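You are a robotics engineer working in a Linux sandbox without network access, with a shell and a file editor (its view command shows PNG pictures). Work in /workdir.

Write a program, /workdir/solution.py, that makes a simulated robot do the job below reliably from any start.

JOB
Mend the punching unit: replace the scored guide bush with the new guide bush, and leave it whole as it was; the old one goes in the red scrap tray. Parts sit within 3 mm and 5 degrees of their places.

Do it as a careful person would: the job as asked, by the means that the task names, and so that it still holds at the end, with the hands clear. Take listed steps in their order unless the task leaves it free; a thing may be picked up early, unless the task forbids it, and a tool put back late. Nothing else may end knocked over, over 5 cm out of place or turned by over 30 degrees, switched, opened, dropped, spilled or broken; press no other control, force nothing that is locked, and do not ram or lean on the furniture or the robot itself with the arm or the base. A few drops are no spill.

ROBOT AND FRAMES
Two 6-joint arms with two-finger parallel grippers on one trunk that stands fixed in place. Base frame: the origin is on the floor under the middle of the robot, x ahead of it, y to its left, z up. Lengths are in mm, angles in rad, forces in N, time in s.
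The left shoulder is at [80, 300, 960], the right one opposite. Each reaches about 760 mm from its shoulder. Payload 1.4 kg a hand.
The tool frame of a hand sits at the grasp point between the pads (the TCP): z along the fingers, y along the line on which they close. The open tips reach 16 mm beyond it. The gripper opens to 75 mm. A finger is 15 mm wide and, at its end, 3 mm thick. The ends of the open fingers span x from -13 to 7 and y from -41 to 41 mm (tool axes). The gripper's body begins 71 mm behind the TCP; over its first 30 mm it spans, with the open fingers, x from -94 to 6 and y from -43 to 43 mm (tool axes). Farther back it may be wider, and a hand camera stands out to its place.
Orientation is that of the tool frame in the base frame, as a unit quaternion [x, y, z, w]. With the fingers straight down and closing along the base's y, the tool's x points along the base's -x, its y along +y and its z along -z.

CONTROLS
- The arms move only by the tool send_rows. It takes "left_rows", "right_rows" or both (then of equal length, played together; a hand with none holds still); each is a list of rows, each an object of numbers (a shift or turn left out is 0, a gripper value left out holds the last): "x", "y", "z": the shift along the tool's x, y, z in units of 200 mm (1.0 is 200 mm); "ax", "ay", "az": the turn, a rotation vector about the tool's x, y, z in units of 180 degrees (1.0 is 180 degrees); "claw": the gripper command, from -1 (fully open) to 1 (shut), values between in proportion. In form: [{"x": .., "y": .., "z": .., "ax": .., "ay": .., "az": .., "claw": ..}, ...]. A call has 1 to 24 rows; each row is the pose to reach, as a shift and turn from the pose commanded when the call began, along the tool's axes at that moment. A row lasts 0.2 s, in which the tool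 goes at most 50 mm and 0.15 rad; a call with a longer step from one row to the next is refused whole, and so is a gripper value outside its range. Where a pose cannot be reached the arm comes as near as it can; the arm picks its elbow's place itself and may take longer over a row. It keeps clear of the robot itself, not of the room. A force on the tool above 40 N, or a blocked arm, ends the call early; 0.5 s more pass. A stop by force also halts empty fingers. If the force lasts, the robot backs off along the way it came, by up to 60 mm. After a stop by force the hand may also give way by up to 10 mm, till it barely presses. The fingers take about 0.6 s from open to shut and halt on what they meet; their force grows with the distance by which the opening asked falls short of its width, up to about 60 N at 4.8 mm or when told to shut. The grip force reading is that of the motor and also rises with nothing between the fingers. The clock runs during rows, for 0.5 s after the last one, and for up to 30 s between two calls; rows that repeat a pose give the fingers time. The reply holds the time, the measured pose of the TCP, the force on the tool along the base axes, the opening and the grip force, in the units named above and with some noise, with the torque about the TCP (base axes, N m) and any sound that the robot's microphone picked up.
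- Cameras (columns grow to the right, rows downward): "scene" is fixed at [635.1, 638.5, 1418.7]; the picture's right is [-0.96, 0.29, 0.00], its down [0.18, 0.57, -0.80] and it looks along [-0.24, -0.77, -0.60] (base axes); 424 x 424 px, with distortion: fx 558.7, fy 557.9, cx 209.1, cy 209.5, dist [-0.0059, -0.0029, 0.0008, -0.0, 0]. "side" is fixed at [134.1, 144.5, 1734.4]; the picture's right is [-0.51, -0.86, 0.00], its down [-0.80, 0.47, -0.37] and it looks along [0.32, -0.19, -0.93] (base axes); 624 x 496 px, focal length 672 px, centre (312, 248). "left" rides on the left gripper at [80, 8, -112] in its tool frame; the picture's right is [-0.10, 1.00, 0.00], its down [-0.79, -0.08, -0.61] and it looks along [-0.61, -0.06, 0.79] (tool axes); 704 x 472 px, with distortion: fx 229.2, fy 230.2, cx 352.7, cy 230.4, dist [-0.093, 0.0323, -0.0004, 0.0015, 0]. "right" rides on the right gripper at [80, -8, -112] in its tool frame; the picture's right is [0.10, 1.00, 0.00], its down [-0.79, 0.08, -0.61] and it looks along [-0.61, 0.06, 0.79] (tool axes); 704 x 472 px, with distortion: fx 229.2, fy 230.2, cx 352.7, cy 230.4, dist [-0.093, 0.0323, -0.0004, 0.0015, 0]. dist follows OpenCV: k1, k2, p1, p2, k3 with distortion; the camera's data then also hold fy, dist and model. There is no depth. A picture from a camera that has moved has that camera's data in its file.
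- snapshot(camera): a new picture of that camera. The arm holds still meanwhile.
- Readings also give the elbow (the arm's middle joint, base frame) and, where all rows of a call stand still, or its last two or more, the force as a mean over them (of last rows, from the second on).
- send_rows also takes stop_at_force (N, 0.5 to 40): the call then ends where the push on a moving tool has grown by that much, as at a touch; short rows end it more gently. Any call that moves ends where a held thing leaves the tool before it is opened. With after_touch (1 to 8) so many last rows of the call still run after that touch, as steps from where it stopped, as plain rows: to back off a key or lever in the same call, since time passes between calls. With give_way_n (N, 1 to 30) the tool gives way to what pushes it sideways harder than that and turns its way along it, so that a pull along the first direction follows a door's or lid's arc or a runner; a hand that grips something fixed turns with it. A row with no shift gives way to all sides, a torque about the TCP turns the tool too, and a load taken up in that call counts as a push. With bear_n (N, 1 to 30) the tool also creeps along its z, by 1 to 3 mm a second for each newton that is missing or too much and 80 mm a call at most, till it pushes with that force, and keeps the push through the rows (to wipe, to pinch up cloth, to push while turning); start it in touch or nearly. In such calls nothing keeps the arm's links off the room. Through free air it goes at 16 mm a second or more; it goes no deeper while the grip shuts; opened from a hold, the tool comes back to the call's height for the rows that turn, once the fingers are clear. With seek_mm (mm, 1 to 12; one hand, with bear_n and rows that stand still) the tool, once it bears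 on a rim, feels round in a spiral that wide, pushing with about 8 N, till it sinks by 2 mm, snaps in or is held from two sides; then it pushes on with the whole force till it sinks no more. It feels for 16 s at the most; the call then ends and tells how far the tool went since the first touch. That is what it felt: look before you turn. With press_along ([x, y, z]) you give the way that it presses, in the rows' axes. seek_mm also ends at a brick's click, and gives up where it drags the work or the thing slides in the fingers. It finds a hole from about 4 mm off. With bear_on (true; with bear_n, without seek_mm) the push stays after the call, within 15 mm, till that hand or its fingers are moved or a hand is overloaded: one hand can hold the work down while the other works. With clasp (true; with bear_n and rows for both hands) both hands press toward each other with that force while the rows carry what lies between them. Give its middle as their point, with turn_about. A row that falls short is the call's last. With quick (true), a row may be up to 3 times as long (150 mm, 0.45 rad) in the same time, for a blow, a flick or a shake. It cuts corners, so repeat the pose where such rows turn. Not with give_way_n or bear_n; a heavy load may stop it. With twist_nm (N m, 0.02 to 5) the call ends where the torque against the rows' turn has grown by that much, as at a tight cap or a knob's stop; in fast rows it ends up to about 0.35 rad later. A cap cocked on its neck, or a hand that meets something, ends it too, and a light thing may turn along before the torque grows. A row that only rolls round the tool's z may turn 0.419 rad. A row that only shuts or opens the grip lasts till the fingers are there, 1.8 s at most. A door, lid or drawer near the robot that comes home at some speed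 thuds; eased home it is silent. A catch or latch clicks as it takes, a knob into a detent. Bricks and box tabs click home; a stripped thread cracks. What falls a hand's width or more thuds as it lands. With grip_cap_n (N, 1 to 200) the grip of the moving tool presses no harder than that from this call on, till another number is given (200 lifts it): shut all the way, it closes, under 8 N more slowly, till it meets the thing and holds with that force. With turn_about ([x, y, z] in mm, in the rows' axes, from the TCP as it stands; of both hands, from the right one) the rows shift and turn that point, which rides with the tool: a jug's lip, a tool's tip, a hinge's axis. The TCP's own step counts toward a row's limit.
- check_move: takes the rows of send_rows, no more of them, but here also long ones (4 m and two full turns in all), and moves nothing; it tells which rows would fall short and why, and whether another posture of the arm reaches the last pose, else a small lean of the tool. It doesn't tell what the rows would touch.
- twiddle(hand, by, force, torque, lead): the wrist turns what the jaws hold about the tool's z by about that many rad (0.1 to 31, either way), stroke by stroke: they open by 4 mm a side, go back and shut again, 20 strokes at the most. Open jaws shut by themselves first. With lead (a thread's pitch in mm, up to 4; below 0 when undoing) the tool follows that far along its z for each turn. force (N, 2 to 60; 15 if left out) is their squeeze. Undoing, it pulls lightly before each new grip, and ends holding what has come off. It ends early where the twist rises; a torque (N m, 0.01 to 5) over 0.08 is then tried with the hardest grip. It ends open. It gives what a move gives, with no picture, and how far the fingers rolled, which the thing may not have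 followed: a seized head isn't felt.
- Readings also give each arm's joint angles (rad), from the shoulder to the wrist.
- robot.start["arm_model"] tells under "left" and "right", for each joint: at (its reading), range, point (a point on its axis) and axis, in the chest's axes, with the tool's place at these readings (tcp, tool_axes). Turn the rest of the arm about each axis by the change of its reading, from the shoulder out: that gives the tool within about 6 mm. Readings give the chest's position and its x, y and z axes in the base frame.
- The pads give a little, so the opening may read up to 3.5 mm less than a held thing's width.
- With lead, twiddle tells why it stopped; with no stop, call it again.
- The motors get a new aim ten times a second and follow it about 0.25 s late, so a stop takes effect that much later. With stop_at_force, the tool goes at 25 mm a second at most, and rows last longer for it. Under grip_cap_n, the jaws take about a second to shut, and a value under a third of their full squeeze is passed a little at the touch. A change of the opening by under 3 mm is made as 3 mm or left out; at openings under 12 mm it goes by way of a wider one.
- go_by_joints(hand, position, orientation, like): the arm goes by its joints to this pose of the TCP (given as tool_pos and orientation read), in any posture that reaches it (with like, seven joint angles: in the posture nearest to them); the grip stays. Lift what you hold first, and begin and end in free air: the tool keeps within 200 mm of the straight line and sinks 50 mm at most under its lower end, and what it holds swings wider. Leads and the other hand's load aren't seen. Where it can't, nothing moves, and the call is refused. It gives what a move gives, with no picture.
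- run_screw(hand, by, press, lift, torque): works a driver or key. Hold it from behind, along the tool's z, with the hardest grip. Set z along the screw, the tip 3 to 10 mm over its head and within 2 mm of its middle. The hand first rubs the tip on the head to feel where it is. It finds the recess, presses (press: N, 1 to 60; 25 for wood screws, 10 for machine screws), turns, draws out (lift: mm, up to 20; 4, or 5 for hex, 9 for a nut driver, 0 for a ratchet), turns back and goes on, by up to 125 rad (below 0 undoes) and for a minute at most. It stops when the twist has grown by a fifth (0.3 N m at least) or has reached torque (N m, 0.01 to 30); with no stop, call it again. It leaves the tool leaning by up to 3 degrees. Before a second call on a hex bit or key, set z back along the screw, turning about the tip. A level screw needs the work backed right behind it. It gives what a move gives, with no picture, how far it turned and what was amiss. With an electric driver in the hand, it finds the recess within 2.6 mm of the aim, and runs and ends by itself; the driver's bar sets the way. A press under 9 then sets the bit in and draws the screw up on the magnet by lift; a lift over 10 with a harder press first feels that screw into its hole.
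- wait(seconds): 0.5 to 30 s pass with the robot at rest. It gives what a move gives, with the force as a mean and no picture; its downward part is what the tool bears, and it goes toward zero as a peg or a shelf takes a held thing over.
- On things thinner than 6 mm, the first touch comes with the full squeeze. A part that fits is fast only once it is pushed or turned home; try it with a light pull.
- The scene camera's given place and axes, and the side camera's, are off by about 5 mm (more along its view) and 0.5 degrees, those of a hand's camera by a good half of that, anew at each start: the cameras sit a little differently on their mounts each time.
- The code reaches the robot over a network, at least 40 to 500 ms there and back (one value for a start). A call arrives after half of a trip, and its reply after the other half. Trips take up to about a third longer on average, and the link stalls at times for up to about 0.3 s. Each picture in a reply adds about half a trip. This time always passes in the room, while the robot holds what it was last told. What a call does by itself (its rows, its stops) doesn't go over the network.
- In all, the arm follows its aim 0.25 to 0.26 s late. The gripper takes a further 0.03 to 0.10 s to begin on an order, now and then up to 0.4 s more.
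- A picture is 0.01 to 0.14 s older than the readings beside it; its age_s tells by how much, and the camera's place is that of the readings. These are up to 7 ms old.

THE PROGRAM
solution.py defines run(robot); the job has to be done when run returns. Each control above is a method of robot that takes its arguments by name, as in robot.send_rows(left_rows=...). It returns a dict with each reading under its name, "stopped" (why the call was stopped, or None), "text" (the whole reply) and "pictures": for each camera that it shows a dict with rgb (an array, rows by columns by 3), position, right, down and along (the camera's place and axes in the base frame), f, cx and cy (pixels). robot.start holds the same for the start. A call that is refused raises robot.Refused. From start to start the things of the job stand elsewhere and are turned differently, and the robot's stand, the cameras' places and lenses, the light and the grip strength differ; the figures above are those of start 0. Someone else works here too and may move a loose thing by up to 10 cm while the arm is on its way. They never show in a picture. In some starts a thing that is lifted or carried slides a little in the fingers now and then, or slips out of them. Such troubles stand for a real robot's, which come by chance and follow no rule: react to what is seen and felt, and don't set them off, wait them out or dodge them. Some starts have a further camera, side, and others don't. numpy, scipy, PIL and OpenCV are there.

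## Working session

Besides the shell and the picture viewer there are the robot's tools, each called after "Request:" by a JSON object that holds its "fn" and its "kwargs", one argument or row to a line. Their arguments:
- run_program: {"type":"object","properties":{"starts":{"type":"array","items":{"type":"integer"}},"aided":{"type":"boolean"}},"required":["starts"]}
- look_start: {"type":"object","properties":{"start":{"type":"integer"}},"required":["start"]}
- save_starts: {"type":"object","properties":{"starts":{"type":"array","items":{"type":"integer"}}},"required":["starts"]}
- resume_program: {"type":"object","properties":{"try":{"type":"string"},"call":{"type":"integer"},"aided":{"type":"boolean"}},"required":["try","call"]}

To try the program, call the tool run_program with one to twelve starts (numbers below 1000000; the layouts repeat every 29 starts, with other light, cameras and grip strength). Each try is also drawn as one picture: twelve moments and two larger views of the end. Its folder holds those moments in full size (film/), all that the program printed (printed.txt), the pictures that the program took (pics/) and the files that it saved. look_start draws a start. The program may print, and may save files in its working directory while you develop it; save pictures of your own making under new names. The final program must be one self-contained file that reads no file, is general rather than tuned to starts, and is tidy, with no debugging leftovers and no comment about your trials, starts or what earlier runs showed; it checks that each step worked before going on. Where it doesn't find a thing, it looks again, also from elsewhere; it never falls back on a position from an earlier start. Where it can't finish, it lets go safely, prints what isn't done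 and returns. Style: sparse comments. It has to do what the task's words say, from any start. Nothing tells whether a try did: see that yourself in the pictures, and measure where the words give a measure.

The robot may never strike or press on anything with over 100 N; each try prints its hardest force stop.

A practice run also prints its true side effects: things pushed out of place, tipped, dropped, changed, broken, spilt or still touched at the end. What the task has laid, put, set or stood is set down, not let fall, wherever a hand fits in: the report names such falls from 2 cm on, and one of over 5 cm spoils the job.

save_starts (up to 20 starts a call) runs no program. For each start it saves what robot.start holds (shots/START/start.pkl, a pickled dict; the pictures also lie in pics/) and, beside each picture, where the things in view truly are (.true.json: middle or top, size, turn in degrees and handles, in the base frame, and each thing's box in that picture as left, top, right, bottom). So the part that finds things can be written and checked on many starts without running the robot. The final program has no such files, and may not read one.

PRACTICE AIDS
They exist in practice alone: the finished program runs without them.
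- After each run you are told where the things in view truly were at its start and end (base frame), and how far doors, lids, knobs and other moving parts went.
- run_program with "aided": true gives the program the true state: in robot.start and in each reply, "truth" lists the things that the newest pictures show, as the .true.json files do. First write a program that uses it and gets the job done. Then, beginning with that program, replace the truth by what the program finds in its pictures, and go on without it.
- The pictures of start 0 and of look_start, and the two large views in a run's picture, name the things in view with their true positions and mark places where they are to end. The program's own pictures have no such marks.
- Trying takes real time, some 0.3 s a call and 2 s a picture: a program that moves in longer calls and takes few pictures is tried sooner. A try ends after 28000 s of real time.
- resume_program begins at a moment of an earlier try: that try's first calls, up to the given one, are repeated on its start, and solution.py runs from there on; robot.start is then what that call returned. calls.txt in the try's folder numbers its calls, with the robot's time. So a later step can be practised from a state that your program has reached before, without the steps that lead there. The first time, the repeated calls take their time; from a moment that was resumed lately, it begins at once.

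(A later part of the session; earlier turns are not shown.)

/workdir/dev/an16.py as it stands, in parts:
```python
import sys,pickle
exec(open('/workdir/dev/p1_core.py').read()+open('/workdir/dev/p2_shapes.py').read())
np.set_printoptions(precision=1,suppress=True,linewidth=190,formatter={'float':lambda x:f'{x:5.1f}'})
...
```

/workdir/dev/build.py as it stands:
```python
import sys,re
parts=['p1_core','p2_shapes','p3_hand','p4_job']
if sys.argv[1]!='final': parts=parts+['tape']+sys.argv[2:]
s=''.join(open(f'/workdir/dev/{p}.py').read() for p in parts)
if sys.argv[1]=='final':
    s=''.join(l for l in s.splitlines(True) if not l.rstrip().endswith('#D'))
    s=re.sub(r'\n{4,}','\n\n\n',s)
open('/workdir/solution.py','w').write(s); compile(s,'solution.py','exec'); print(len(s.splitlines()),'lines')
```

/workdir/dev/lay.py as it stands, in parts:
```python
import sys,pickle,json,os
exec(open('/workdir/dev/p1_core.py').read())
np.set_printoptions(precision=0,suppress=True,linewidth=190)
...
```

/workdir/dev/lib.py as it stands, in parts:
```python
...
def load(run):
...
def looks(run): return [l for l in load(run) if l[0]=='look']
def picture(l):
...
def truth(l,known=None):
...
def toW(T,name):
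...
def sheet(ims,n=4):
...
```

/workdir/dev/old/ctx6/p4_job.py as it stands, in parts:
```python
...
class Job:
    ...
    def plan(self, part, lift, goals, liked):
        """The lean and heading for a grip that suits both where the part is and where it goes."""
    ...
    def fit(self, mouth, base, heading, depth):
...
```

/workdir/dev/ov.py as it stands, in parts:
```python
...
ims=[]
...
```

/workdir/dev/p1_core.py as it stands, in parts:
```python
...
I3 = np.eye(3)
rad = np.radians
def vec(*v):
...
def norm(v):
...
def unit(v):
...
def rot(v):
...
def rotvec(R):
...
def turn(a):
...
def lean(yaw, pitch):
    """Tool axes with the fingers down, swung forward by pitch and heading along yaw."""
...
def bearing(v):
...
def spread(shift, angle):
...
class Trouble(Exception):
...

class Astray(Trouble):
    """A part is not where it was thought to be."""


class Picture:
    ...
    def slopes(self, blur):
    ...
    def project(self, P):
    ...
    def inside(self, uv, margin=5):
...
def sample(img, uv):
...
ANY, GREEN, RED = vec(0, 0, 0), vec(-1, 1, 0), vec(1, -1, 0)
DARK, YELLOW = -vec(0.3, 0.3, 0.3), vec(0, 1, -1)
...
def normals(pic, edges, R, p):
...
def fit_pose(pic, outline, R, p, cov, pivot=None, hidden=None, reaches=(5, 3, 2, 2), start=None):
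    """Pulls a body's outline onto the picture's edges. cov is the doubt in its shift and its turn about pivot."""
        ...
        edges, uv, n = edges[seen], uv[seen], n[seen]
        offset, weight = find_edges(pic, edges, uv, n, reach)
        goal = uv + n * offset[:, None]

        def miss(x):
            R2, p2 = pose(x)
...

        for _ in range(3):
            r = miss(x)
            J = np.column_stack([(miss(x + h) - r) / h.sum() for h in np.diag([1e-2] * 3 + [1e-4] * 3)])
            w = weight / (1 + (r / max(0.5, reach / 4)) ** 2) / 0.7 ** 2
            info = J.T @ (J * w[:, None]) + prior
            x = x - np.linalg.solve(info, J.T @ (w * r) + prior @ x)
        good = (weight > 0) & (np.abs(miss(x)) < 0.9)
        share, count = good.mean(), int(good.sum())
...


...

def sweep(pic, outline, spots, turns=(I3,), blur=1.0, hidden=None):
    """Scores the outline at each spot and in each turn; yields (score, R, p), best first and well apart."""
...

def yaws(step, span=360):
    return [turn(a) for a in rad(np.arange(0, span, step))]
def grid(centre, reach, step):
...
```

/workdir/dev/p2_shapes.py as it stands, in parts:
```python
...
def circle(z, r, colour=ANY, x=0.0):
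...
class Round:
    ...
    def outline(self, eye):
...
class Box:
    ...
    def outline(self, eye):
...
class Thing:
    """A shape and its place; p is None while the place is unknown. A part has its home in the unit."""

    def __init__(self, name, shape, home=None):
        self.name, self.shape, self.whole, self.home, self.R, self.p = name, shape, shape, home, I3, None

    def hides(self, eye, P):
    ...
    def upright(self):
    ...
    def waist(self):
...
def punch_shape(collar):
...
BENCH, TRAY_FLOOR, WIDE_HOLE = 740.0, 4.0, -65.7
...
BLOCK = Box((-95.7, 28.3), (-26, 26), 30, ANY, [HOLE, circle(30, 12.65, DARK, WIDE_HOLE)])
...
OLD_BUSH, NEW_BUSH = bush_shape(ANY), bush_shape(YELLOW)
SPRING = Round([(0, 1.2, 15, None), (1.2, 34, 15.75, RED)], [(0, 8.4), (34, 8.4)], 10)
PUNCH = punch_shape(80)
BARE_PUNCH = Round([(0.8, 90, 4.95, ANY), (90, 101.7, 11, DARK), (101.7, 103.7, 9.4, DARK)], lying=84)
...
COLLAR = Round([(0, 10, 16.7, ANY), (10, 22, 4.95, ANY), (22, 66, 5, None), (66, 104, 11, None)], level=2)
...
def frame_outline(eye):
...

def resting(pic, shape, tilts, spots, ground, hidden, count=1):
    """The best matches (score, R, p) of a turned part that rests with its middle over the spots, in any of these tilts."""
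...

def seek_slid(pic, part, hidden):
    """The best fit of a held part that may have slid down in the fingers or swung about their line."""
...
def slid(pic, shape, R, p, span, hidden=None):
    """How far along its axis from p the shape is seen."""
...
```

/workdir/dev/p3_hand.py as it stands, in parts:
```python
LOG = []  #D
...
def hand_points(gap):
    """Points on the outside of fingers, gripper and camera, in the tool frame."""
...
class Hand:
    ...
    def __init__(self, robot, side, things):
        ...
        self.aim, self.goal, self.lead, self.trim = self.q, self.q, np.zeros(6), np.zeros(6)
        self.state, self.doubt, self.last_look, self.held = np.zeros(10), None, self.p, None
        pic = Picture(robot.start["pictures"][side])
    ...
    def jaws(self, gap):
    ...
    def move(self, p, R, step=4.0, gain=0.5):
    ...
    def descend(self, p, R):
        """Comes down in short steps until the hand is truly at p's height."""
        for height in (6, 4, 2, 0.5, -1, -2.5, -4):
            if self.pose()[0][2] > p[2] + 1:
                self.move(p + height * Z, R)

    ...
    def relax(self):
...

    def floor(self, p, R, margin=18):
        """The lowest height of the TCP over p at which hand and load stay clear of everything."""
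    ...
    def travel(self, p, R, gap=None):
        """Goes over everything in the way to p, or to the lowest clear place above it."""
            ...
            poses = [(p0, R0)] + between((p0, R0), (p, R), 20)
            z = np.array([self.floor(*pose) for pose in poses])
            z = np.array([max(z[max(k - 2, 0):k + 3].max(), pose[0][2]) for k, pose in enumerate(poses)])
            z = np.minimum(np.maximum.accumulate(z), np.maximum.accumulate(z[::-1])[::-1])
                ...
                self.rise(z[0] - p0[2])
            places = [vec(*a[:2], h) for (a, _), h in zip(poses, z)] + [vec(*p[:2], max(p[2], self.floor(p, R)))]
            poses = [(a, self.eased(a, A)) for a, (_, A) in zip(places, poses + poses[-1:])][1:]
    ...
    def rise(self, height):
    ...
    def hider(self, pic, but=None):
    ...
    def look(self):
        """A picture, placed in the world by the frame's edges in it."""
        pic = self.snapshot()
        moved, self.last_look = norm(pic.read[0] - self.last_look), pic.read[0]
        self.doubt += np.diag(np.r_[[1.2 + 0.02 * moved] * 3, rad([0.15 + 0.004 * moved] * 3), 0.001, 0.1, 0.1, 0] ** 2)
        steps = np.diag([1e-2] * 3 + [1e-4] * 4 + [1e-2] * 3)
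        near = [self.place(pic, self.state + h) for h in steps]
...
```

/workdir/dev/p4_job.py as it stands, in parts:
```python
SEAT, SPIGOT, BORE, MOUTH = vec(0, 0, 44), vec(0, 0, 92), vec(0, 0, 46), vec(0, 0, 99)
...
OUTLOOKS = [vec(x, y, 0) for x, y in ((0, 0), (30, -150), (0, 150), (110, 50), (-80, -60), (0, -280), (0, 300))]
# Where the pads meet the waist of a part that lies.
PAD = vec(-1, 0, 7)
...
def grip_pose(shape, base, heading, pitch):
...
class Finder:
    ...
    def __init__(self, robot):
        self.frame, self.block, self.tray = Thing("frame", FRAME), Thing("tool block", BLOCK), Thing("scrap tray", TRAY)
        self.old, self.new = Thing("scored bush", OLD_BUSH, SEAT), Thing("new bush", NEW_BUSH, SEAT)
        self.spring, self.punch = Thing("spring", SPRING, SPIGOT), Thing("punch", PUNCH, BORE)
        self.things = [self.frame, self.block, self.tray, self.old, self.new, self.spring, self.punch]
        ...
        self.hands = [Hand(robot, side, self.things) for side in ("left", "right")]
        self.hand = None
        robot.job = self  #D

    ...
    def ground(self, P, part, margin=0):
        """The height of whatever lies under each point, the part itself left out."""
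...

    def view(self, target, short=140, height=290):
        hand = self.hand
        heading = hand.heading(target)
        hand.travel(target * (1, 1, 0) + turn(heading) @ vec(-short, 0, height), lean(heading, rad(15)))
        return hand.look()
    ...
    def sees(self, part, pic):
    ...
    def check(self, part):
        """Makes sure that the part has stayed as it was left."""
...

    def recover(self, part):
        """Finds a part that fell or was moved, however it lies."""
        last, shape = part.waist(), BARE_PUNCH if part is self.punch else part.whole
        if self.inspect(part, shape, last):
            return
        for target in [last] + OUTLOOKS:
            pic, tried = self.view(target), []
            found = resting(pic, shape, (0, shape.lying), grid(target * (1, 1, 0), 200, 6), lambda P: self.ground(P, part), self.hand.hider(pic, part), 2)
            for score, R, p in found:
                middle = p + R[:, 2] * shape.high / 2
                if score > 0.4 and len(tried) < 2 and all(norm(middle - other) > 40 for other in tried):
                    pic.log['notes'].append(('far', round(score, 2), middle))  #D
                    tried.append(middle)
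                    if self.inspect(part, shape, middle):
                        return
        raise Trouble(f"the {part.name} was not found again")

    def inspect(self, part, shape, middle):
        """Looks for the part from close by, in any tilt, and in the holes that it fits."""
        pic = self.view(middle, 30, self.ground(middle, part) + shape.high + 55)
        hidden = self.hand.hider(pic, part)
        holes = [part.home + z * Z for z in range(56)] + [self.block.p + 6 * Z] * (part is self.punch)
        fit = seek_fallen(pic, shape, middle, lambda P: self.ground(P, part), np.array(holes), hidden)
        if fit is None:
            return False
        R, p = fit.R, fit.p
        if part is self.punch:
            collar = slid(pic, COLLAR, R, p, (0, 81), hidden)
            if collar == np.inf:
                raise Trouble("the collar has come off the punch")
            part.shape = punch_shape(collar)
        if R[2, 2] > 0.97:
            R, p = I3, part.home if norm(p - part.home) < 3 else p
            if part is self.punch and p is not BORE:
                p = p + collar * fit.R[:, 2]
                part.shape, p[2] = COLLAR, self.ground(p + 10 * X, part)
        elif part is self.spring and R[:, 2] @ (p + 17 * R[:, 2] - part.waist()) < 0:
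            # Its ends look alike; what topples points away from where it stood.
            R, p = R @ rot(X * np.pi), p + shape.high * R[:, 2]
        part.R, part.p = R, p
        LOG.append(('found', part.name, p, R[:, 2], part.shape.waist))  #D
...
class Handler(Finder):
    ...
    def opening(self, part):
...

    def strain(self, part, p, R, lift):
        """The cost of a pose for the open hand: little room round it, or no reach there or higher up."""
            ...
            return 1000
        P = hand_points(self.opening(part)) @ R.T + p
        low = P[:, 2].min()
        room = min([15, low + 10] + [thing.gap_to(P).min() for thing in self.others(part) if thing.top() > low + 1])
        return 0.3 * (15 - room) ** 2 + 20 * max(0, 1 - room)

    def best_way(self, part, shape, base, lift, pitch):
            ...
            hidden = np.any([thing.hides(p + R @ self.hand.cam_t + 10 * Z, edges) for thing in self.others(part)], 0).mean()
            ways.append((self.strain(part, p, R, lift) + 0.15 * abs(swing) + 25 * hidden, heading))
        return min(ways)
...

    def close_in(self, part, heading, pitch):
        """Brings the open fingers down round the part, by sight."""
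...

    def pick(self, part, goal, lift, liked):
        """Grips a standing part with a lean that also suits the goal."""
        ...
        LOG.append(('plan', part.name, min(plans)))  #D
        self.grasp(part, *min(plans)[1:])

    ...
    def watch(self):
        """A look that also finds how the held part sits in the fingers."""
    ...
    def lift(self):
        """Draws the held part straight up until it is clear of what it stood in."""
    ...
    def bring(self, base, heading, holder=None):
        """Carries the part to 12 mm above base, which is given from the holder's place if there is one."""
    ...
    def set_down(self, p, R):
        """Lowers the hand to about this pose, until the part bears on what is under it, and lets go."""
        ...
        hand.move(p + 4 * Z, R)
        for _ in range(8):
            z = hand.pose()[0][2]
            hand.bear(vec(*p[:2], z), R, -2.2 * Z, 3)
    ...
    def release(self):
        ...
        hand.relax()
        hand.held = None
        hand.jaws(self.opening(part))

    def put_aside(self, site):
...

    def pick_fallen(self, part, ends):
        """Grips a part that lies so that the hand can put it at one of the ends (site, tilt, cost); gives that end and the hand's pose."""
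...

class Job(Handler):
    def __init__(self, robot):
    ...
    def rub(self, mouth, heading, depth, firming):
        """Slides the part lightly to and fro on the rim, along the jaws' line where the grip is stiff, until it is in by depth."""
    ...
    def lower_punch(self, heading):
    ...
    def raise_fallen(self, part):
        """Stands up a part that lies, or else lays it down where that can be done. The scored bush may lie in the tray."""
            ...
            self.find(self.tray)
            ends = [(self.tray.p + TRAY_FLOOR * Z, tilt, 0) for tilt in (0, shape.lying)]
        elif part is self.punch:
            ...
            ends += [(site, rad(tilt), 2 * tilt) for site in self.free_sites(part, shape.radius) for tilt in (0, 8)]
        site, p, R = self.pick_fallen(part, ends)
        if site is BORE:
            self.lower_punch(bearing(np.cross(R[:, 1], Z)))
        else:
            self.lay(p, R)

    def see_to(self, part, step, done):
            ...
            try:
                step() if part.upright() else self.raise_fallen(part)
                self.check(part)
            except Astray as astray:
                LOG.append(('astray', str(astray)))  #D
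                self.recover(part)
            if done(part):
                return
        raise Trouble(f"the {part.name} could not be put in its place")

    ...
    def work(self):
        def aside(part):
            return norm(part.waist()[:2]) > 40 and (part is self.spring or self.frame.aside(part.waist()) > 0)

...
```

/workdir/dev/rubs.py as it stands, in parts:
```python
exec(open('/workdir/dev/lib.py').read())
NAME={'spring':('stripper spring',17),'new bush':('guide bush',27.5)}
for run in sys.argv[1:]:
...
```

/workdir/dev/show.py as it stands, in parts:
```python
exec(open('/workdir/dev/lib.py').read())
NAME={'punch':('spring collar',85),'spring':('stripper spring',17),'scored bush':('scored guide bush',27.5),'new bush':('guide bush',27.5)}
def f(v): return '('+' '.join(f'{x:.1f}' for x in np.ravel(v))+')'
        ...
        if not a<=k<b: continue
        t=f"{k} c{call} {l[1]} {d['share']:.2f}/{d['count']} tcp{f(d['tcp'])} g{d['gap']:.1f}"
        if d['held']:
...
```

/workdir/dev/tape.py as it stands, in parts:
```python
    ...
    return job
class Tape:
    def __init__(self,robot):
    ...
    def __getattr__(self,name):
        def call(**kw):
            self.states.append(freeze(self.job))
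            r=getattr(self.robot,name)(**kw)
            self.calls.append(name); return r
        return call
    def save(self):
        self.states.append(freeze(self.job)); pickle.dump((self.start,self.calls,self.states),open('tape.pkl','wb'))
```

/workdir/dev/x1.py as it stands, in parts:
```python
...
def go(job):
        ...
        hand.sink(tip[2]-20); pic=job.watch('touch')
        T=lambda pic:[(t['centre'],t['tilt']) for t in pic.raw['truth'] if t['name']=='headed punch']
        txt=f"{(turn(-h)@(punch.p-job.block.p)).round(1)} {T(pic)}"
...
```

```bash
cd /workdir && cat dev/ov.py; python3 dev/show.py 027_start40 49 53 s | cut -c1-130; python3 - <<'E'
exec(open('/workdir/dev/lib.py').read())
L=looks('027_start40'); ims=[]
for i in (50,51):
    pic=picture(L[i]); im=(255*(pic.img/np.percentile(pic.img,99.5)).clip(0,1)**.8).astype(np.uint8).copy()
    R,p=L[i][4]['things']['new bush']
    for P in (frame_outline(pic.t)[:,:3], NEW_BUSH.outline((pic.t-p)@R)[:,:3]@R.T+p):
        for u in pic.project(P): cv2.circle(im,(int(u[0]),int(u[1])),1,(0,255,255),-1)
    ims.append(im[::-1,::-1].copy())
sheet(ims,2)
E
```

```text
exec(open('/workdir/dev/lib.py').read())
SH={'punch':PUNCH,'spring':SPRING,'scored bush':OLD_BUSH,'new bush':NEW_BUSH}
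ims=[]
for a in sys.argv[1:]:
    run,i,name,zc,w=a.split(',');name=[n for n in SH if n.startswith(name)][0]
    l=looks(run)[int(i)]; pic=picture(l); R,p=l[4]['things'][name]
    e=SH[name].outline(R.T@(pic.t-p))[:,:3]@R.T+p
    ims.append(crop(pic,p+R[:,2]*float(zc),float(w),500,i,[e[::2]]))
sheet(ims,min(3,len(ims)))
49 c184 take_hold 0.91/136 tcp(-68.9 51.4 21.4) g34.6 
      c185 n13 t288 tcp(-71.2 48.5 113.0) lag(-9.7 -5.3 -17.8) F(1.6 1.1 -4.0) Mz0.05 g34.6  
      c186 n23 t294 tcp(-78.3 69.1 64.4) lag(-0.6 2.2 -1.7) F(1.1 1.9 -1.0) Mz-0.04 g34.6  
50 c187 lay 0.40/89 tcp(-78.6 67.3 64.4) g34.6 part(-77.4 66.7 16.5) tilt(-0.4 -1.9) err(1.4 1.3 16.0) T3 
      c188 n2 t296 tcp(-77.9 68.5 64.1) lag(0.2 3.4 3.1) F(0.8 0.9 1.4) Mz-0.06 g34.6  
51 c189 lay 0.56/130 tcp(-78.0 66.7 64.2) g34.6 part(-76.7 65.7 16.4) tilt(-0.7 -1.3) err(1.0 1.6 15.9) T2 
      c190 n3 t298 tcp(-77.6 66.9 63.4) lag(2.4 5.1 11.9) F(0.6 0.2 3.3) Mz-0.05 g34.6  
      c191 n3 t300 tcp(-78.0 64.1 63.4) lag(8.9 6.3 16.6) F(0.3 1.7 5.3) Mz-0.08 g34.6  
      c192 n3 t301 tcp(-77.9 64.2 63.5) lag(9.0 6.4 16.7) F(2.4 3.9 4.2) Mz-0.05 g34.6  
      c193 n3 t302 tcp(-77.9 64.1 63.5) lag(9.0 6.3 16.7) F(3.1 3.3 4.4) Mz-0.03 g34.6  
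      c194 n3 t304 tcp(-77.9 64.1 63.5) lag(9.0 6.3 16.7) F(2.4 3.0 4.1) Mz-0.05 g34.6  
      c195 n3 t305 tcp(-78.0 64.1 63.5) lag(8.9 6.3 16.7) F(2.7 3.2 4.2) Mz-0.06 g34.6  
      c196 n3 t306 tcp(-78.0 64.1 63.5) lag(8.9 6.3 16.7) F(0.8 3.5 3.5) Mz-0.05 g34.6  
      c197 n3 t307 tcp(-78.0 64.1 63.5) lag(8.9 6.3 16.7) F(2.9 3.3 4.0) Mz-0.05 g34.6  
      c198 n3 t309 tcp(-78.0 64.1 63.5) lag(8.9 6.3 16.7) F(1.6 3.6 5.4) Mz-0.09 g34.6  
52 c199 release 0.45/105 tcp(-78.1 62.5 63.7) g34.6 part(-76.4 60.1 15.9) tilt(-1.1 0.4) err(2.1 -0.2 15.4) T2 
      c200 n2 t311 tcp(-78.0 62.0 64.1) lag(1.3 2.5 2.0) F(2.0 5.8 1.2) Mz-0.05 g34.6  
      c201 n3 t312 tcp(-78.3 62.0 63.9) lag(1.0 2.5 1.8) F(0.1 1.1 -0.2) Mz0.03 g57.4  
      c202 n7 t314 tcp(-79.8 60.1 115.6) lag(-1.7 -0.3 -10.8) F(2.9 3.5 -2.3) Mz0.04 g57.4  
      c203 n19 t319 tcp(-103.6 37.7 107.2) lag(-0.4 -1.3 -3.7) F(3.2 3.1 0.6) Mz0.0 g57.4  
```

View /tmp/v.png

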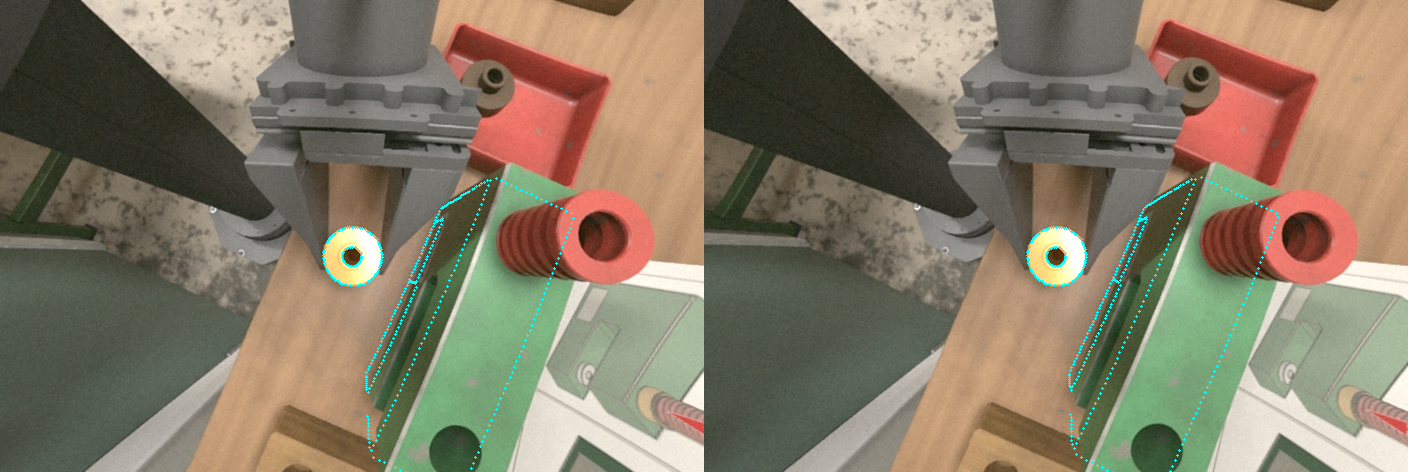

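```bash
cd /workdir
python3 - <<'E'
p='dev/p1_core.py'; s=open(p).read()
a=s.index('def sweep('); b=s.index('def yaws(')
s=s[:a]+'''def match(pic, outline, spots, R, blur, hidden):
    """For each spot: how well the outline suits the picture's edges there, and the share of it that is in sight."""
    gx, gy = pic.slopes(blur)
    out = np.zeros((2, len(spots)))
    tiles = np.unique(np.floor((spots - spots.min(0, initial=np.inf)) / 45), axis=0, return_inverse=True)[1].ravel()
    for tile in np.unique(tiles):
        these = tiles == tile
        middle = spots[these].mean(0)
        edges = outline((pic.t - middle) @ R)
        edges = edges[edges[:, 12] == 0]
        edges = edges[::len(edges) // 70 + 1]
        P, _, n = normals(pic, edges, R, middle)
        uv = pic.project(P + (spots[these] - middle)[:, None])
        a, b = sample(gx, uv), sample(gy, uv)
        across, along = a * n[:, :1] + b * n[:, 1:], a * n[:, 1:] - b * n[:, :1]
        colour, u, v = edges[:, 9:12], (across ** 2).sum(2), (along ** 2).sum(2)
        gain = (across * colour).sum(2)
        score = np.where(norm(colour) > 0, gain / np.sqrt(gain ** 2 + (along * colour).sum(2) ** 2 + 0.05 ** 2),
                         (u - v) / (u + v + 0.07 ** 2))
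        seen = pic.inside(uv, 2) if hidden is None else pic.inside(uv, 2) & ~hidden(P)
        out[:, these] = (score * seen).mean(1), seen.mean(1)
    return out


def sweep(pic, outline, spots, turns=(I3,), blur=1.0, hidden=None):
    """Scores the outline at each spot and in each turn; yields (score, R, p), best first and well apart."""
    spots = spots[pic.inside(pic.project(spots), -20)]
    scores, seen = np.stack([match(pic, outline, spots, R, blur, hidden) for R in turns], 2)
    scores /= np.maximum(seen, 0.65)
    while scores.size and scores.max() > 0:
        i, k = np.unravel_index(scores.argmax(), scores.shape)
        yield scores[i, k], turns[k], spots[i]
        scores[np.ix_(norm(spots - spots[i]) < 20, [np.trace(R.T @ turns[k]) > 2.8 for R in turns])] = 0


'''+s[b:]
s=s.replace('''class Astray(Trouble):
    """A part is not where it was thought to be."""
''','''class Missed(Trouble):
    """A step failed, but the part's place is known."""


class Astray(Missed):
    """A part is not where it was thought to be."""
''')
open(p,'w').write(s)

p='dev/p2_shapes.py'; s=open(p).read()
a=s.index('def resting('); b=s.index('def seek_slid(')
s=s[:a]+'''def coloured(views, hue, P):
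    """How much of a hue each point shows, in the view where it shows least."""
    least = np.full(len(P), np.inf)
    for pic, hidden in views:
        uv = pic.project(P)
        shade = cv2.dilate(cv2.GaussianBlur(np.log(pic.img + 8) @ hue, (0, 0), 2), np.ones((5, 5)))
        least = np.minimum(least, np.where(pic.inside(uv) & ~hidden(P), sample(shade, uv), np.inf))
    return np.where(least < np.inf, least, -np.inf)


def seek_fallen(views, shape, hue, centre, ground, holes):
    """The place (R, p) of a turned part that stands, lies or leans near centre, or stands in one of the holes; or None."""
    def best(R, spots, likely):
        score, seen = sum(match(pic, shape.outline, spots, R, 1.5, hidden) for pic, hidden in views)
        score /= np.maximum(seen, 1.4)
        return score.max() + 0.08 * likely, likely, R, spots[score.argmax()]

    spots = grid(centre * (1, 1, 0), 140, 4)
    colour = np.max([coloured(views, hue, spots + (ground(spots) + z)[:, None] * Z) for z in (14, shape.waist)], 0)
    spots, found = spots[np.argsort(-colour)[:400]], [best(I3, holes, True)]
    for tilt in (0, shape.lying, *rad([18, 35, 50, 65, 100, 115, 130, 146, 163, 180])):
        for R in yaws(360 / (1 + int(shape.high * np.sin(tilt) / 2.2))):
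            R = R @ rot(Y * tilt)
            hull = (shape.hull - shape.waist * Z) @ R.T
            z = (ground(spots[:, None] + hull) - hull[:, 2]).max(1)
            found.append(best(R, spots + z[:, None] * Z - shape.waist * R[:, 2], tilt in (0, shape.lying)))
    most, place = 1.15, None
    for score, likely, R, p in sorted(found, key=lambda c: -c[0])[:8]:
        cov = doubt = spread((3, 3, 0.3), (0.5, 0.5, 5)) if likely else spread(3, 6)
        fits = []
        for pic, hidden in views * 2:
            fits.append(fit_pose(pic, shape.outline, R, p, cov, p + shape.waist * R[:, 2], hidden, (4, 2, 2)))
            R, p, cov = fits[-1].R, fits[-1].p, fits[-1].cov + 0.1 * doubt
        share = np.average([fit.share for fit in fits], weights=[fit.count + 1 for fit in fits])
        pic.log['notes'].append(('any', round(np.degrees(np.arccos(R[2, 2]))), round(score, 2), round(share, 2), p + R[:, 2] * shape.high / 2))  #D
        if score + share > most:
            most, place = score + share, (R, p)
    return place


'''+s[b:]
s=s.replace('''    def __init__(self, name, shape, home=None):
        self.name, self.shape, self.whole, self.home, self.R, self.p = name, shape, shape, home, I3, None
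''','''    def __init__(self, name, shape, home=None, hue=None):
        self.name, self.shape, self.whole, self.home, self.hue = name, shape, shape, home, hue
        self.R, self.p = I3, None
''')
open(p,'w').write(s)

p='dev/p3_hand.py'; s=open(p).read()
s=s.replace("np.zeros(10), None, self.p, None","np.zeros(10), None, (self.p, self.R), None")
s=s.replace('''        moved, self.last_look = norm(pic.read[0] - self.last_look), pic.read[0]
        self.doubt += np.diag(np.r_[[1.2 + 0.02 * moved] * 3, rad([0.15 + 0.004 * moved] * 3), 0.001, 0.1, 0.1, 0] ** 2)
''','''        (p0, R0), self.last_look = self.last_look, pic.read
        moved = norm(pic.read[0] - p0) + 250 * norm(rotvec(pic.read[1] @ R0.T)) ** 2
        self.doubt += np.diag(np.r_[[1.2 + 0.02 * moved] * 3, rad([0.15 + 0.004 * moved] * 3), 0.001, 0.1, 0.1, 0] ** 2)
''')
s=s.replace("def floor(self, p, R, margin=18):","def floor(self, p, R, margin):")
s=s.replace('''            z = np.array([self.floor(*pose) for pose in poses])
''','''            margin = 18 + min(10 * norm(rotvec(R @ R0.T)) ** 2, 20)
            z = np.array([self.floor(*pose, margin) for pose in poses])
''').replace("max(p[2], self.floor(p, R)))]","max(p[2], self.floor(p, R, margin)))]")
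open(p,'w').write(s)

p='dev/p4_job.py'; s=open(p).read()
s=s.replace('Thing("scored bush", OLD_BUSH, SEAT), Thing("new bush", NEW_BUSH, SEAT)','Thing("scored bush", OLD_BUSH, SEAT, DARK), Thing("new bush", NEW_BUSH, SEAT, YELLOW)')
s=s.replace('Thing("spring", SPRING, SPIGOT), Thing("punch", PUNCH, BORE)','Thing("spring", SPRING, SPIGOT, RED), Thing("punch", PUNCH, BORE, DARK)')
s=s.replace('''    def view(self, target, short=140, height=290):
        hand = self.hand
        heading = hand.heading(target)
''','''    def view(self, target, short=140, height=290, swing=0):
        hand = self.hand
        heading = hand.heading(target) + rad(swing)
''')
a=s.index('    def recover(self'); b=s.index('    def strain(self')
s=s[:a]+'''    def recover(self, part):
        """Finds a part that fell or was moved, however it lies, looking at each area from three sides."""
        shape, last = BARE_PUNCH if part is self.punch else part.whole, part.waist()
        for target in [last] + AREAS:
            pics = []
            for swing in (0, 60, -60):
                with suppress(Trouble):
                    pics.append(self.view(target, 30, 190, swing))
            views = [(pic, self.hand.hider(pic, part)) for pic in pics if pic.placed]
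            holes = part.home + np.arange(56)[:, None] * Z
            if part is self.punch:
                holes = np.vstack([holes, grid(self.block.p + 6 * Z, 104, 4)])
            place = views and seek_fallen(views, shape, part.hue, target, lambda P: self.ground(P, part, -2), holes)
            if place:
                return self.adopt(part, *place, views)
        raise Trouble(f"the {part.name} was not found again")

    def adopt(self, part, R, p, views):
        if R[2, 2] > 0.99:
            R, p = I3, part.home if norm(p - part.home) < 3 else p
        if part is self.punch and R[2, 2] > 0.97 and p[2] < 12:
            self.block.p = (p + 27 * R[:, 2]) * (1, 1, 0)
            self.block.R = next(sweep(views[0][0], BLOCK.outline, self.block.p[None], yaws(4), 1.5, views[0][1]), (0, self.block.R))[1]
            part.shape, R, p = COLLAR, I3, self.block.p + BLOCK.high * Z
        elif part is self.punch:
            collar = min(slid(pic, COLLAR, R, p, (0, 81), hidden) for pic, hidden in views)
            if collar == np.inf:
                raise Trouble("the collar has come off the punch")
            part.shape = punch_shape(collar)
        elif part is self.spring and abs(R[2, 2]) < 0.8 and R[:, 2] @ (p + 17 * R[:, 2] - part.waist()) < 0 or part is self.spring and R[2, 2] <= -0.8:
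            # Its ends look alike; what topples points away from where it stood.
            R, p = R @ rot(X * np.pi), p + SPRING.high * R[:, 2]
        part.R, part.p = R, p
        LOG.append(('found', part.name, p, R[:, 2], part.shape.waist))  #D


class Grip:
    """A way to take a part: across its axis at a distance from its foot, or else by its two ends."""

    def __init__(self, part, heading, pitch, at=None, width=None):
        self.part, self.heading, self.pitch = part, heading, pitch
        self.at, self.width = at or part.shape.waist, width or 2 * part.shape.radius
        self.by_ends = width == part.shape.high
        self.opening = self.width + (22 if part.upright() else 16)

    def pose(self):
        part = self.part
        if part.upright():
            return grip_pose(part.shape, part.p, self.heading, self.pitch)
        way = np.cross(part.R[:, 2], Z) if self.by_ends else part.R[:, 2]
        R = lean(bearing(way * (way @ turn(self.heading)[:, 0])), self.pitch)
        return part.p + self.at * part.R[:, 2] - R @ PAD, R


class Handler(Finder):
    """Grips, carries and sets down the parts."""

'''+s[b:]
s=s.replace('''    def strain(self, part, p, R, lift):''','''    def strain(self, part, p, R, lift, opening):''').replace("hand_points(self.opening(part)) @ R.T + p","hand_points(opening) @ R.T + p")
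s=s.replace('''        return 0.3 * (15 - room) ** 2 + 20 * max(0, 1 - room)''','''        return 0.3 * (15 - room) ** 2 + 20 * max(0, 1 - room) + self.chance.uniform(0, 12 * self.failures)''')
s=s.replace("self.strain(part, p, R, lift) + 0.15","self.strain(part, p, R, lift, 2 * shape.radius + 22) + 0.15")
s=s.replace('''        self.hand = None
''','''        # After a failure, chance varies the grip.
        self.hand, self.failures, self.chance = None, 0, np.random.default_rng(0)
''')
a=s.index('    def close_in(self'); b=s.index('    def pick(self')
s=s[:a]+'''    def close_in(self, grip):
        """Brings the open fingers down round the part, by sight."""
        hand, part, miss = self.hand, grip.part, Z
        for _ in range(5):
            if miss[2] > 0 or norm(miss[:2] / (2.2, 2.8)) > 1:
                p, R = grip.pose()
                hand.move(p + 14 * Z, R)
                if not self.sees(part, hand.look()):
                    raise Astray(f"the {part.name} is not where it was")
                hand.move(grip.pose()[0] + 9 * Z, R)
            hand.descend(*grip.pose())
            pic = hand.look()
            self.sees(part, pic)
            miss = (grip.pose()[0] - pic.tcp) @ turn(grip.heading)
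            if norm(miss / ((2.4, 3, 2.2) if part.upright() else (3, 4, 4))) < 1:
                return
        if norm(miss / ((3.5, 4, 3) if part.upright() else (6, 6, 7))) > 1:
            raise Missed(f"the fingers did not get round the {part.name}")

    def grasp(self, grip):
        hand, part, planned = self.hand, grip.part, grip.part.p
        hand.travel(*grip.pose(), grip.opening)
        if not self.sees(part, self.look()):
            raise Astray(f"the {part.name} is not where it was")
        if norm(part.p - planned) > 12:
            raise Missed(f"the {part.name} has moved")
        self.close_in(grip)
        hand.jaws(0)
        if abs(hand.gap + 1 - grip.width) > 2.5:
            hand.jaws(grip.opening)
            raise Astray(f"the {part.name} could not be gripped")
        # The jaws centre the part and square it up.
        pic = hand.look()
        middle, axis = (part.p + grip.at * part.R[:, 2] - pic.tcp) @ pic.axes * (1, 0, 1), part.R[:, 2] @ pic.axes
        part.in_R = rot(-X * np.pi / 2 * np.sign(axis[1]) if grip.by_ends else Y * np.arctan2(axis[0], axis[2]))
        part.in_p = middle - (part.whole.waist - part.shape.waist + grip.at) * part.in_R[:, 2]
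        part.shape, part.width, hand.held = part.whole, hand.gap, part
        hand.place(pic, hand.state)

'''+s[b:]
s=s.replace("self.grasp(part, *min(plans)[1:])","self.grasp(Grip(part, *min(plans)[1:]))")
s=s.replace('''        hand.held = None
        hand.jaws(self.opening(part))
''','''        hand.held = None
        hand.jaws(min(part.width + 23, 75))
''')
a=s.index('    def pick_fallen(self'); b=s.index('class Job(')
s=s[:a]+'''    def fallen_grips(self, part):
        """Yields the grips on a part that lies or leans, each with a cost and the way (1, -1 or 0) that its axis runs."""
        shape, axis = part.shape, part.R[:, 2]
        for way, pitch in product((1, -1), rad(np.arange(-45, 64, 6))):
            heading, cost = bearing(way * axis), 40 * (pitch - 0.25) ** 2
            yield Grip(part, heading, pitch), cost, way
            if part.home is SEAT and lean(heading, pitch)[:, 2] @ axis > 0:
                yield Grip(part, heading, pitch, 10, 24), cost + 20, way
            if part is not self.punch and abs(axis[2]) < 0.25:
                yield Grip(part, heading + np.pi / 2, pitch, shape.high / 2, shape.high), cost + 30, 0

    def pick_fallen(self, part, ends):
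        """Grips a fallen part so that the hand can put it at one of the ends (site, tilt, cost); gives that site and the tool's axes."""
        hand, plans = self.hand, []
        for grip, first, way in self.fallen_grips(part):
            first += self.strain(part, *grip.pose(), 30, grip.opening)
            swung = (grip.heading - hand.heading(part.p) + np.pi) % (2 * np.pi) - np.pi
            for (site, tilt, cost), swing in product(ends, rad(np.arange(-105, 106, 15))):
                end = grip.pitch + way * (np.arccos(part.R[2, 2]) - tilt)
                # A hanging punch can only be seen, and so be threaded, with the camera under the hand.
                suits = way > 0 if site is BORE else way or tilt == part.whole.lying
                if suits and first < 1000 and -1.1 < end < 1.6 and abs(swing - swung) < 2.6:
                    # What is laid down again is best left across the arm.
                    cost += 40 * abs(np.sin(swing + way * np.pi / 2)) if tilt > 1 else 8 * abs(swing)
                    plans.append((first + cost + 12 * end ** 2 + 5 * abs(swing - swung), grip, site, tilt, lean(hand.heading(site) + swing, end)))
        best = 900, None
        for cost, grip, site, tilt, R in sorted(plans, key=lambda plan: plan[0]):
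            if cost < best[0]:
                at = part.whole.waist - part.shape.waist + grip.at
                p = site + Z * ((at * Z - part.whole.hull) @ rot(Y * tilt)[2]).max() - R @ PAD
                cost += self.strain(part, p, R, 105 if site is BORE else 30, grip.opening)
                best = (cost, (grip, site, R)) if cost < best[0] else best
        if best[1] is None:
            raise Trouble(f"the {part.name} lies where it can't be gripped")
        grip, site, R = best[1]
        LOG.append(('turn', part.name, round(best[0]), grip.at, grip.width, round(np.degrees(grip.heading - hand.heading(part.p))), round(np.degrees(grip.pitch)), site, round(np.degrees(bearing(np.cross(R[:, 1], Z)) - hand.heading(site))), round(np.degrees(np.arctan2(-R[2, 0], -R[2, 2])))))  #D
        self.grasp(grip)
        return site, R

    def lay(self, site, R):
        """Sets the held part down over the site with the tool turned to R, and sees how it has come to rest."""
        hand, part = self.hand, self.hand.held

        def pose():
            hull = (part.shape.hull @ part.in_R.T + part.in_p) @ R.T
            return site - vec(*hull.mean(0)[:2], hull[:, 2].min()), R

        hand.travel(*pose())
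        self.watch()
        hand.move(pose()[0] + 12 * Z, R)
        hand.look()
        self.set_down(*pose())
        hand.rise(part.shape.high)
        self.recover(part)


'''+s[b:]
s=s.replace('''        site, p, R = self.pick_fallen(part, ends)''','''        site, R = self.pick_fallen(part, ends)''').replace("self.lay(p, R)","self.lay(site, R)")
s=s.replace("ends = [(self.tray.p + TRAY_FLOOR * Z, tilt, 0) for tilt in (0, shape.lying)]","ends = [(self.tray.p + TRAY_FLOOR * Z, tilt, cost) for tilt, cost in ((0, 0), (shape.lying, 0), (2, 60))]")
s=s.replace('''            except Astray as astray:
                LOG.append(('astray', str(astray)))  #D
                self.recover(part)
            if done(part):
                return
''','''            except Missed as missed:
                LOG.append(('astray', str(missed)))  #D
                self.failures += 1
                if isinstance(missed, Astray):
                    self.recover(part)
            if done(part):
                self.failures = 0
                return
''').replace("for _ in range(8):\n            try:","for _ in range(10):\n            try:")
s=s.replace('''# Where the pads meet''','''AREAS = [vec(x, y, 0) for x, y in ((-40, 50), (-20, -150), (-20, 230), (90, 50))]
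# Where the pads meet''')
s=s.replace('''        for _ in range(3):
            if not entered:
                hand.relax()
                self.lift()
                self.bring(mouth, heading)
                entered = self.rub(mouth, heading, depth, firming)
''','''        for out in (0, -2, 2, -1):
            if not entered:
                hand.relax()
                self.lift()
                self.bring(mouth, heading)
                entered = self.rub(mouth + turn(heading) @ X * out, heading, depth, firming)
''')
open(p,'w').write(s)

p='dev/tape.py'; s=open(p).read()
s=s.replace('''            r=getattr(self.robot,name)(**kw)
''','''            if name=='send_rows': self.spoil(kw,sys._getframe(1))
            r=getattr(self.robot,name)(**kw)
''').replace('''    def save(self):''','''    def spoil(self,kw,f):
        part=self.job and self.job.hand and self.job.hand.held
        if not part or DROPS.get(part.name,0)<=0: return
        if not hasattr(Tape,'rng'): Tape.rng=np.random.default_rng(int(self.start['pictures']['scene']['rgb'].astype(int).sum())+SEED)
        names=[]; g=f
        while g: names.append(g.f_code.co_name); g=g.f_back
        rows=next(iter(kw.values()))
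        if 'travel' not in names or 'lay' in names or len(rows)<4 or Tape.rng.random()>.8: return
        k=int(Tape.rng.integers(0,len(rows))); DROPS[part.name]-=1
        rows[k]['claw']=float(1-(part.width+9)/37.5); del rows[k+3:]
        self.job.hand.aim=self.job.hand.goal=f.f_locals['fine'][f.f_locals['i']+len(rows)-1]
        rows+=[dict(rows[-1],claw=c) for c in (rows[k]['claw'],1.,1.,1.,1.)]
    def save(self):''').replace("class Tape:","DROPS,SEED={},0\nclass Tape:")
open(p,'w').write(s)
open('dev/xd.py','w').write("DROPS.update({'spring':2,'scored bush':2,'new bush':2})\n")
E
python3 dev/build.py dev xd; python3 -m pyflakes solution.py 2>/dev/null | head
```

```text
1562 lines
```

```bash
cd /workdir && python3 - <<'E'
p='dev/p4_job.py'; s=open(p).read()
s=s.replace('''    def adopt(self, part, R, p, views):
        if R[2, 2] > 0.99:
''','''    def adopt(self, part, R, p, views):
        if part is self.spring:
            # Its ends look alike; what topples points away from where it stood.
            away = unit((p + 17 * R[:, 2] - part.waist()) * (1, 1, 0))
            if R[:, 2] @ (part.R[:, 2] + away / 2 + 2 * abs(R[2, 2]) * Z) < 0:
                R, p = R @ rot(X * np.pi), p + SPRING.high * R[:, 2]
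        if R[2, 2] > 0.99:
''')
a=s.index("        elif part is self.spring and abs(R[2, 2]) < 0.8"); b=s.index("        part.R, part.p = R, p\n        LOG")
s=s[:a]+s[b:]
s=s.replace('''                step() if part.upright() else self.raise_fallen(part)
                self.check(part)
''','''                if part.upright():
                    step()
                    self.check(part)
                else:
                    self.raise_fallen(part)
''')
s=s.replace('''            self.lower_punch(bearing(np.cross(R[:, 1], Z)))
''','''            self.lower_punch(bearing(np.cross(R[:, 1], Z)))
            self.check(part)
''')
s=s.replace('''            return norm(part.waist()[:2]) > 40 and (part is self.spring or self.frame.aside(part.waist()) > 0)''','''            return norm(part.waist()[:2]) > 60 and (part.upright() if part is self.spring else self.frame.aside(part.waist()) > 0)''')
s=s.replace('''        hand, part = self.hand, self.hand.held
        hand.look()
        hand.relax()
        hand.held = None''','''        hand, part = self.hand, self.hand.held
        hand.look()
        hand.relax()
        hand.held = None''')
open(p,'w').write(s)
p='dev/p3_hand.py'; s=open(p).read()
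s=s.replace('''            if self.pose()[0][2] > p[2] + 1:
''','''            if self.pose()[0][2] > p[2] + 1 and self.planned()[0][2] > p[2] + height:
''')
open(p,'w').write(s)
E
cat > dev/sum.py <<'E'
exec(open('/workdir/dev/lib.py').read())
NAME={'punch':('headed punch',52),'spring':('stripper spring',17),'scored bush':('scored guide bush',27.5),'new bush':('guide bush',27.5)}
def f(v): return '('+' '.join(f'{x:.0f}' for x in np.ravel(v))+')'
for run in sys.argv[1:]:
    run=run.rstrip('/').split('/')[-1]; print('==',run,open(f'/workdir/runs/{run}/printed.txt').read()[-300:].replace('\n',' | ')); T={}; k=-1; call=0; notes=[]
    for l in load(run):
        if l[0]=='look':
            k+=1; call+=1; T=truth(l,T); notes=[n for n in l[4]['notes'] if n[0]=='any']
            if not l[4]['share']>.62 and l[1]!='lookout': print(f'  {k} unplaced {l[1]} {l[4]["share"]:.2f}')
            if notes: 
                b=sorted(notes,key=lambda n:-n[2]-n[3]); o=[n for n in b if norm(n[4]-b[0][4])>12]
                print(f'  {k} any',b[0][1:4],'other',o[0][1:4] if o else '')
        elif l[0]=='send':
            call+=1
            if l[2]['stopped']: print('  STOP',l[2]['stopped'][:70])
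        elif l[0]=='drop': print(f' {k} c{call} drop',l[1],f(l[2]))
        elif l[0]=='astray' and 'slipped' not in l[1]: print(f' {k} c{call}',l[1])
        elif l[0]=='turn': print('  turn',l[2],'at',round(l[3]),'sw/pitch',l[5],l[6],'->',f(l[7]),l[8],l[9])
        elif l[0]=='found':
            n,h=NAME[l[1]]; c=l[2]+h*l[3]
            print('  found',l[1],f(c),f't{np.degrees(np.arccos(np.clip(l[3][2],-1,1))):.0f}',*(['err',f(c-toW(T,n)[0]),'T',T[n].get('tilt')] if n in T else []))
E
python3 dev/build.py dev xd
```

```text
1568 lines
```

Request:
{"fn": "run_program", "kwargs": {
  "starts": [2,9,27],
  "aided": true
}}

```text
start 2: the program ran to its end; ended at 666 s after 416 calls; force stops 0; side effects: none; picture: runs/028_start2/film.png
truly, at the start (base frame, mm): guide bush middle [429.0, -355.0, 767.0], turned -9.0 degrees; stripper spring middle [483.0, -172.0, 849.0], turned -90.0 degrees; spring collar middle [483.0, -172.0, 871.0], turned -90.0 degrees; headed punch middle [483.0, -172.0, 838.0], turned -90.0 degrees; scored guide bush middle [483.0, -172.0, 811.0], turned -90.0 degrees; red scrap tray top [473.0, 50.0, 744.0], turned -90.0 degrees; blue plug gauge middle [425.0, 247.0, 773.0], turned -90.0 degrees; green plug gauge middle [449.0, 203.0, 773.0], turned -90.0 degrees; white plug gauge middle [473.0, 247.0, 773.0], turned -90.0 degrees; tool block middle [463.0, -265.0, 755.0], turned -90.0 degrees; punching unit frame middle [483.0, -116.0, 781.0], turned -90.0 degrees; red plug gauge middle [497.0, 203.0, 773.0], turned -90.0 degrees; stamped bracket middle [417.0, 420.0, 751.0], turned -90.0 degrees; gauge block middle [473.0, 225.0, 751.0], turned -90.0 degrees; yellow plug gauge middle [521.0, 247.0, 773.0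], turned -90.0 degrees; leaflet middle [657.0, -200.0, 873.0], turned -90.0 degrees
truly, at the end (base frame, mm): guide bush middle [483.0, -172.0, 812.0], turned 78.0 degrees; stripper spring middle [483.0, -172.0, 849.0], turned -90.0 degrees; spring collar middle [482.0, -172.0, 871.0], turned -89.0 degrees; headed punch middle [483.0, -172.0, 838.0], turned -91.0 degrees; scored guide bush middle [471.0, 48.0, 759.0], turned -107.0 degrees; red scrap tray top [473.0, 50.0, 744.0], turned -90.0 degrees; punching unit frame middle [483.0, -117.0, 781.0], turned -90.0 degrees; tool block middle [463.0, -265.0, 755.0], turned -90.0 degrees; blue plug gauge middle [425.0, 247.0, 773.0], turned -90.0 degrees; green plug gauge middle [449.0, 203.0, 773.0], turned -90.0 degrees; white plug gauge middle [473.0, 247.0, 773.0], turned -90.0 degrees; stamped bracket middle [417.0, 420.0, 751.0], turned -90.0 degrees; red plug gauge middle [497.0, 203.0, 773.0], turned -90.0 degrees; gauge block middle [473.0, 225.0, 751.0], turned -90.0 degrees; yellow plug gauge middle [521.0, 247.0, 773.0], turned -90.0 degrees; leaflet middle [657.0, -200.0, 873.0], turned -90.0 degrees

start 9: the program ran to its end; ended at 897 s after 560 calls; force stops 0; side effects: none; picture: runs/028_start9/film.png
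truly, at the start (base frame, mm): guide bush middle [325.0, -394.0, 767.0], turned -119.0 degrees; stripper spring middle [362.0, -463.0, 849.0], turned -135.0 degrees; spring collar middle [362.0, -463.0, 871.0], turned -135.0 degrees; headed punch middle [362.0, -463.0, 838.0], turned -135.0 degrees; scored guide bush middle [362.0, -463.0, 811.0], turned -135.0 degrees; red scrap tray top [511.0, -299.0, 744.0], turned -135.0 degrees; tool block middle [282.0, -515.0, 755.0], turned -135.0 degrees; punching unit frame middle [401.0, -424.0, 781.0], turned -135.0 degrees; leaflet middle [526.0, -549.0, 873.0], turned -135.0 degrees
truly, at the end (base frame, mm): guide bush middle [362.0, -463.0, 811.0], turned -145.0 degrees; stripper spring middle [361.0, -463.0, 849.0], turned 166.0 degrees; spring collar middle [362.0, -463.0, 871.0], turned -134.0 degrees; headed punch middle [362.0, -463.0, 838.0], turned -135.0 degrees; scored guide bush middle [512.0, -300.0, 771.0], turned -89.0 degrees; red scrap tray top [509.0, -299.0, 744.0], turned -134.0 degrees; punching unit frame middle [401.0, -424.0, 781.0], turned -135.0 degrees; tool block middle [282.0, -514.0, 755.0], turned -135.0 degrees; leaflet middle [526.0, -549.0, 873.0], turned -135.0 degrees; scrap tray middle [509.0, -299.0, 754.0], turned -134.0 degrees

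start 27: the program ran to its end; ended at 316 s after 168 calls; force stops 0; side effects: pu worn was dropped, not set down; picture: runs/028_start27/film.png
truly, at the start (base frame, mm): guide bush middle [527.0, 255.0, 767.0], turned -63.0 degrees; stripper spring middle [463.0, 220.0, 849.0], turned -45.0 degrees; spring collar middle [463.0, 220.0, 871.0], turned -45.0 degrees; headed punch middle [463.0, 220.0, 838.0], turned -45.0 degrees; scored guide bush middle [463.0, 220.0, 811.0], turned -45.0 degrees; red scrap tray top [299.0, 370.0, 744.0], turned -45.0 degrees; scrap tray middle [299.0, 370.0, 754.0], turned -45.0 degrees; punching unit frame middle [424.0, 259.0, 781.0], turned -45.0 degrees; door middle [228.0, -511.0, 999.0], turned to 0.0 degrees (shut 0.0, open 100.0); green plug gauge middle [174.0, 461.0, 773.0], turned -45.0 degrees; red plug gauge middle [208.0, 495.0, 773.0], turned -45.0 degrees; blue plug gauge middle [126.0, 475.0, 773.0], turned -45.0 degrees; white plug gauge middle [160.0, 509.0, 773.0], turned -45.0 degrees; gauge block middle [175.0, 494.0, 751.0], turned -45.0 degrees; yellow plug gauge middle [194.0, 543.0, 773.0], turned -45.0 degrees; tool block middle [515.0, 140.0, 755.0], turned -45.0 degrees
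truly, at the end (base frame, mm): guide bush middle [527.0, 255.0, 767.0], turned -63.0 degrees; stripper spring middle [319.0, 245.0, 757.0], turned -41.0 degrees; spring collar middle [539.0, 163.0, 775.0], turned -17.0 degrees; headed punch middle [540.0, 162.0, 798.0], turned -18.0 degrees; scored guide bush middle [374.0, 154.0, 756.0], turned -35.0 degrees; red scrap tray top [299.0, 370.0, 744.0], turned -45.0 degrees; punching unit frame middle [424.0, 259.0, 781.0], turned -45.0 degrees; door middle [228.0, -511.0, 999.0], turned to 0.0 degrees (shut 0.0, open 100.0); leaflet middle [619.0, 355.0, 873.0], turned -45.0 degrees; tool block middle [515.0, 140.0, 755.0], turned -45.0 degrees; scrap tray middle [299.0, 370.0, 754.0], turned -45.0 degrees; red plug gauge middle [208.0, 495.0, 773.0], turned -45.0 degrees; green plug gauge middle [174.0, 461.0, 773.0], turned -45.0 degrees
truly, parts that move: door turns from 0 (shut) to 100 (open) degrees: 0 at the start, 0 to 0 on the way, 0 at the end
Trouble: the rows must be a list of 1 to 24 entries
Not done: put the scored bush in the scrap tray; fit the new bush; put back the spring; put back the punch and its collar
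```

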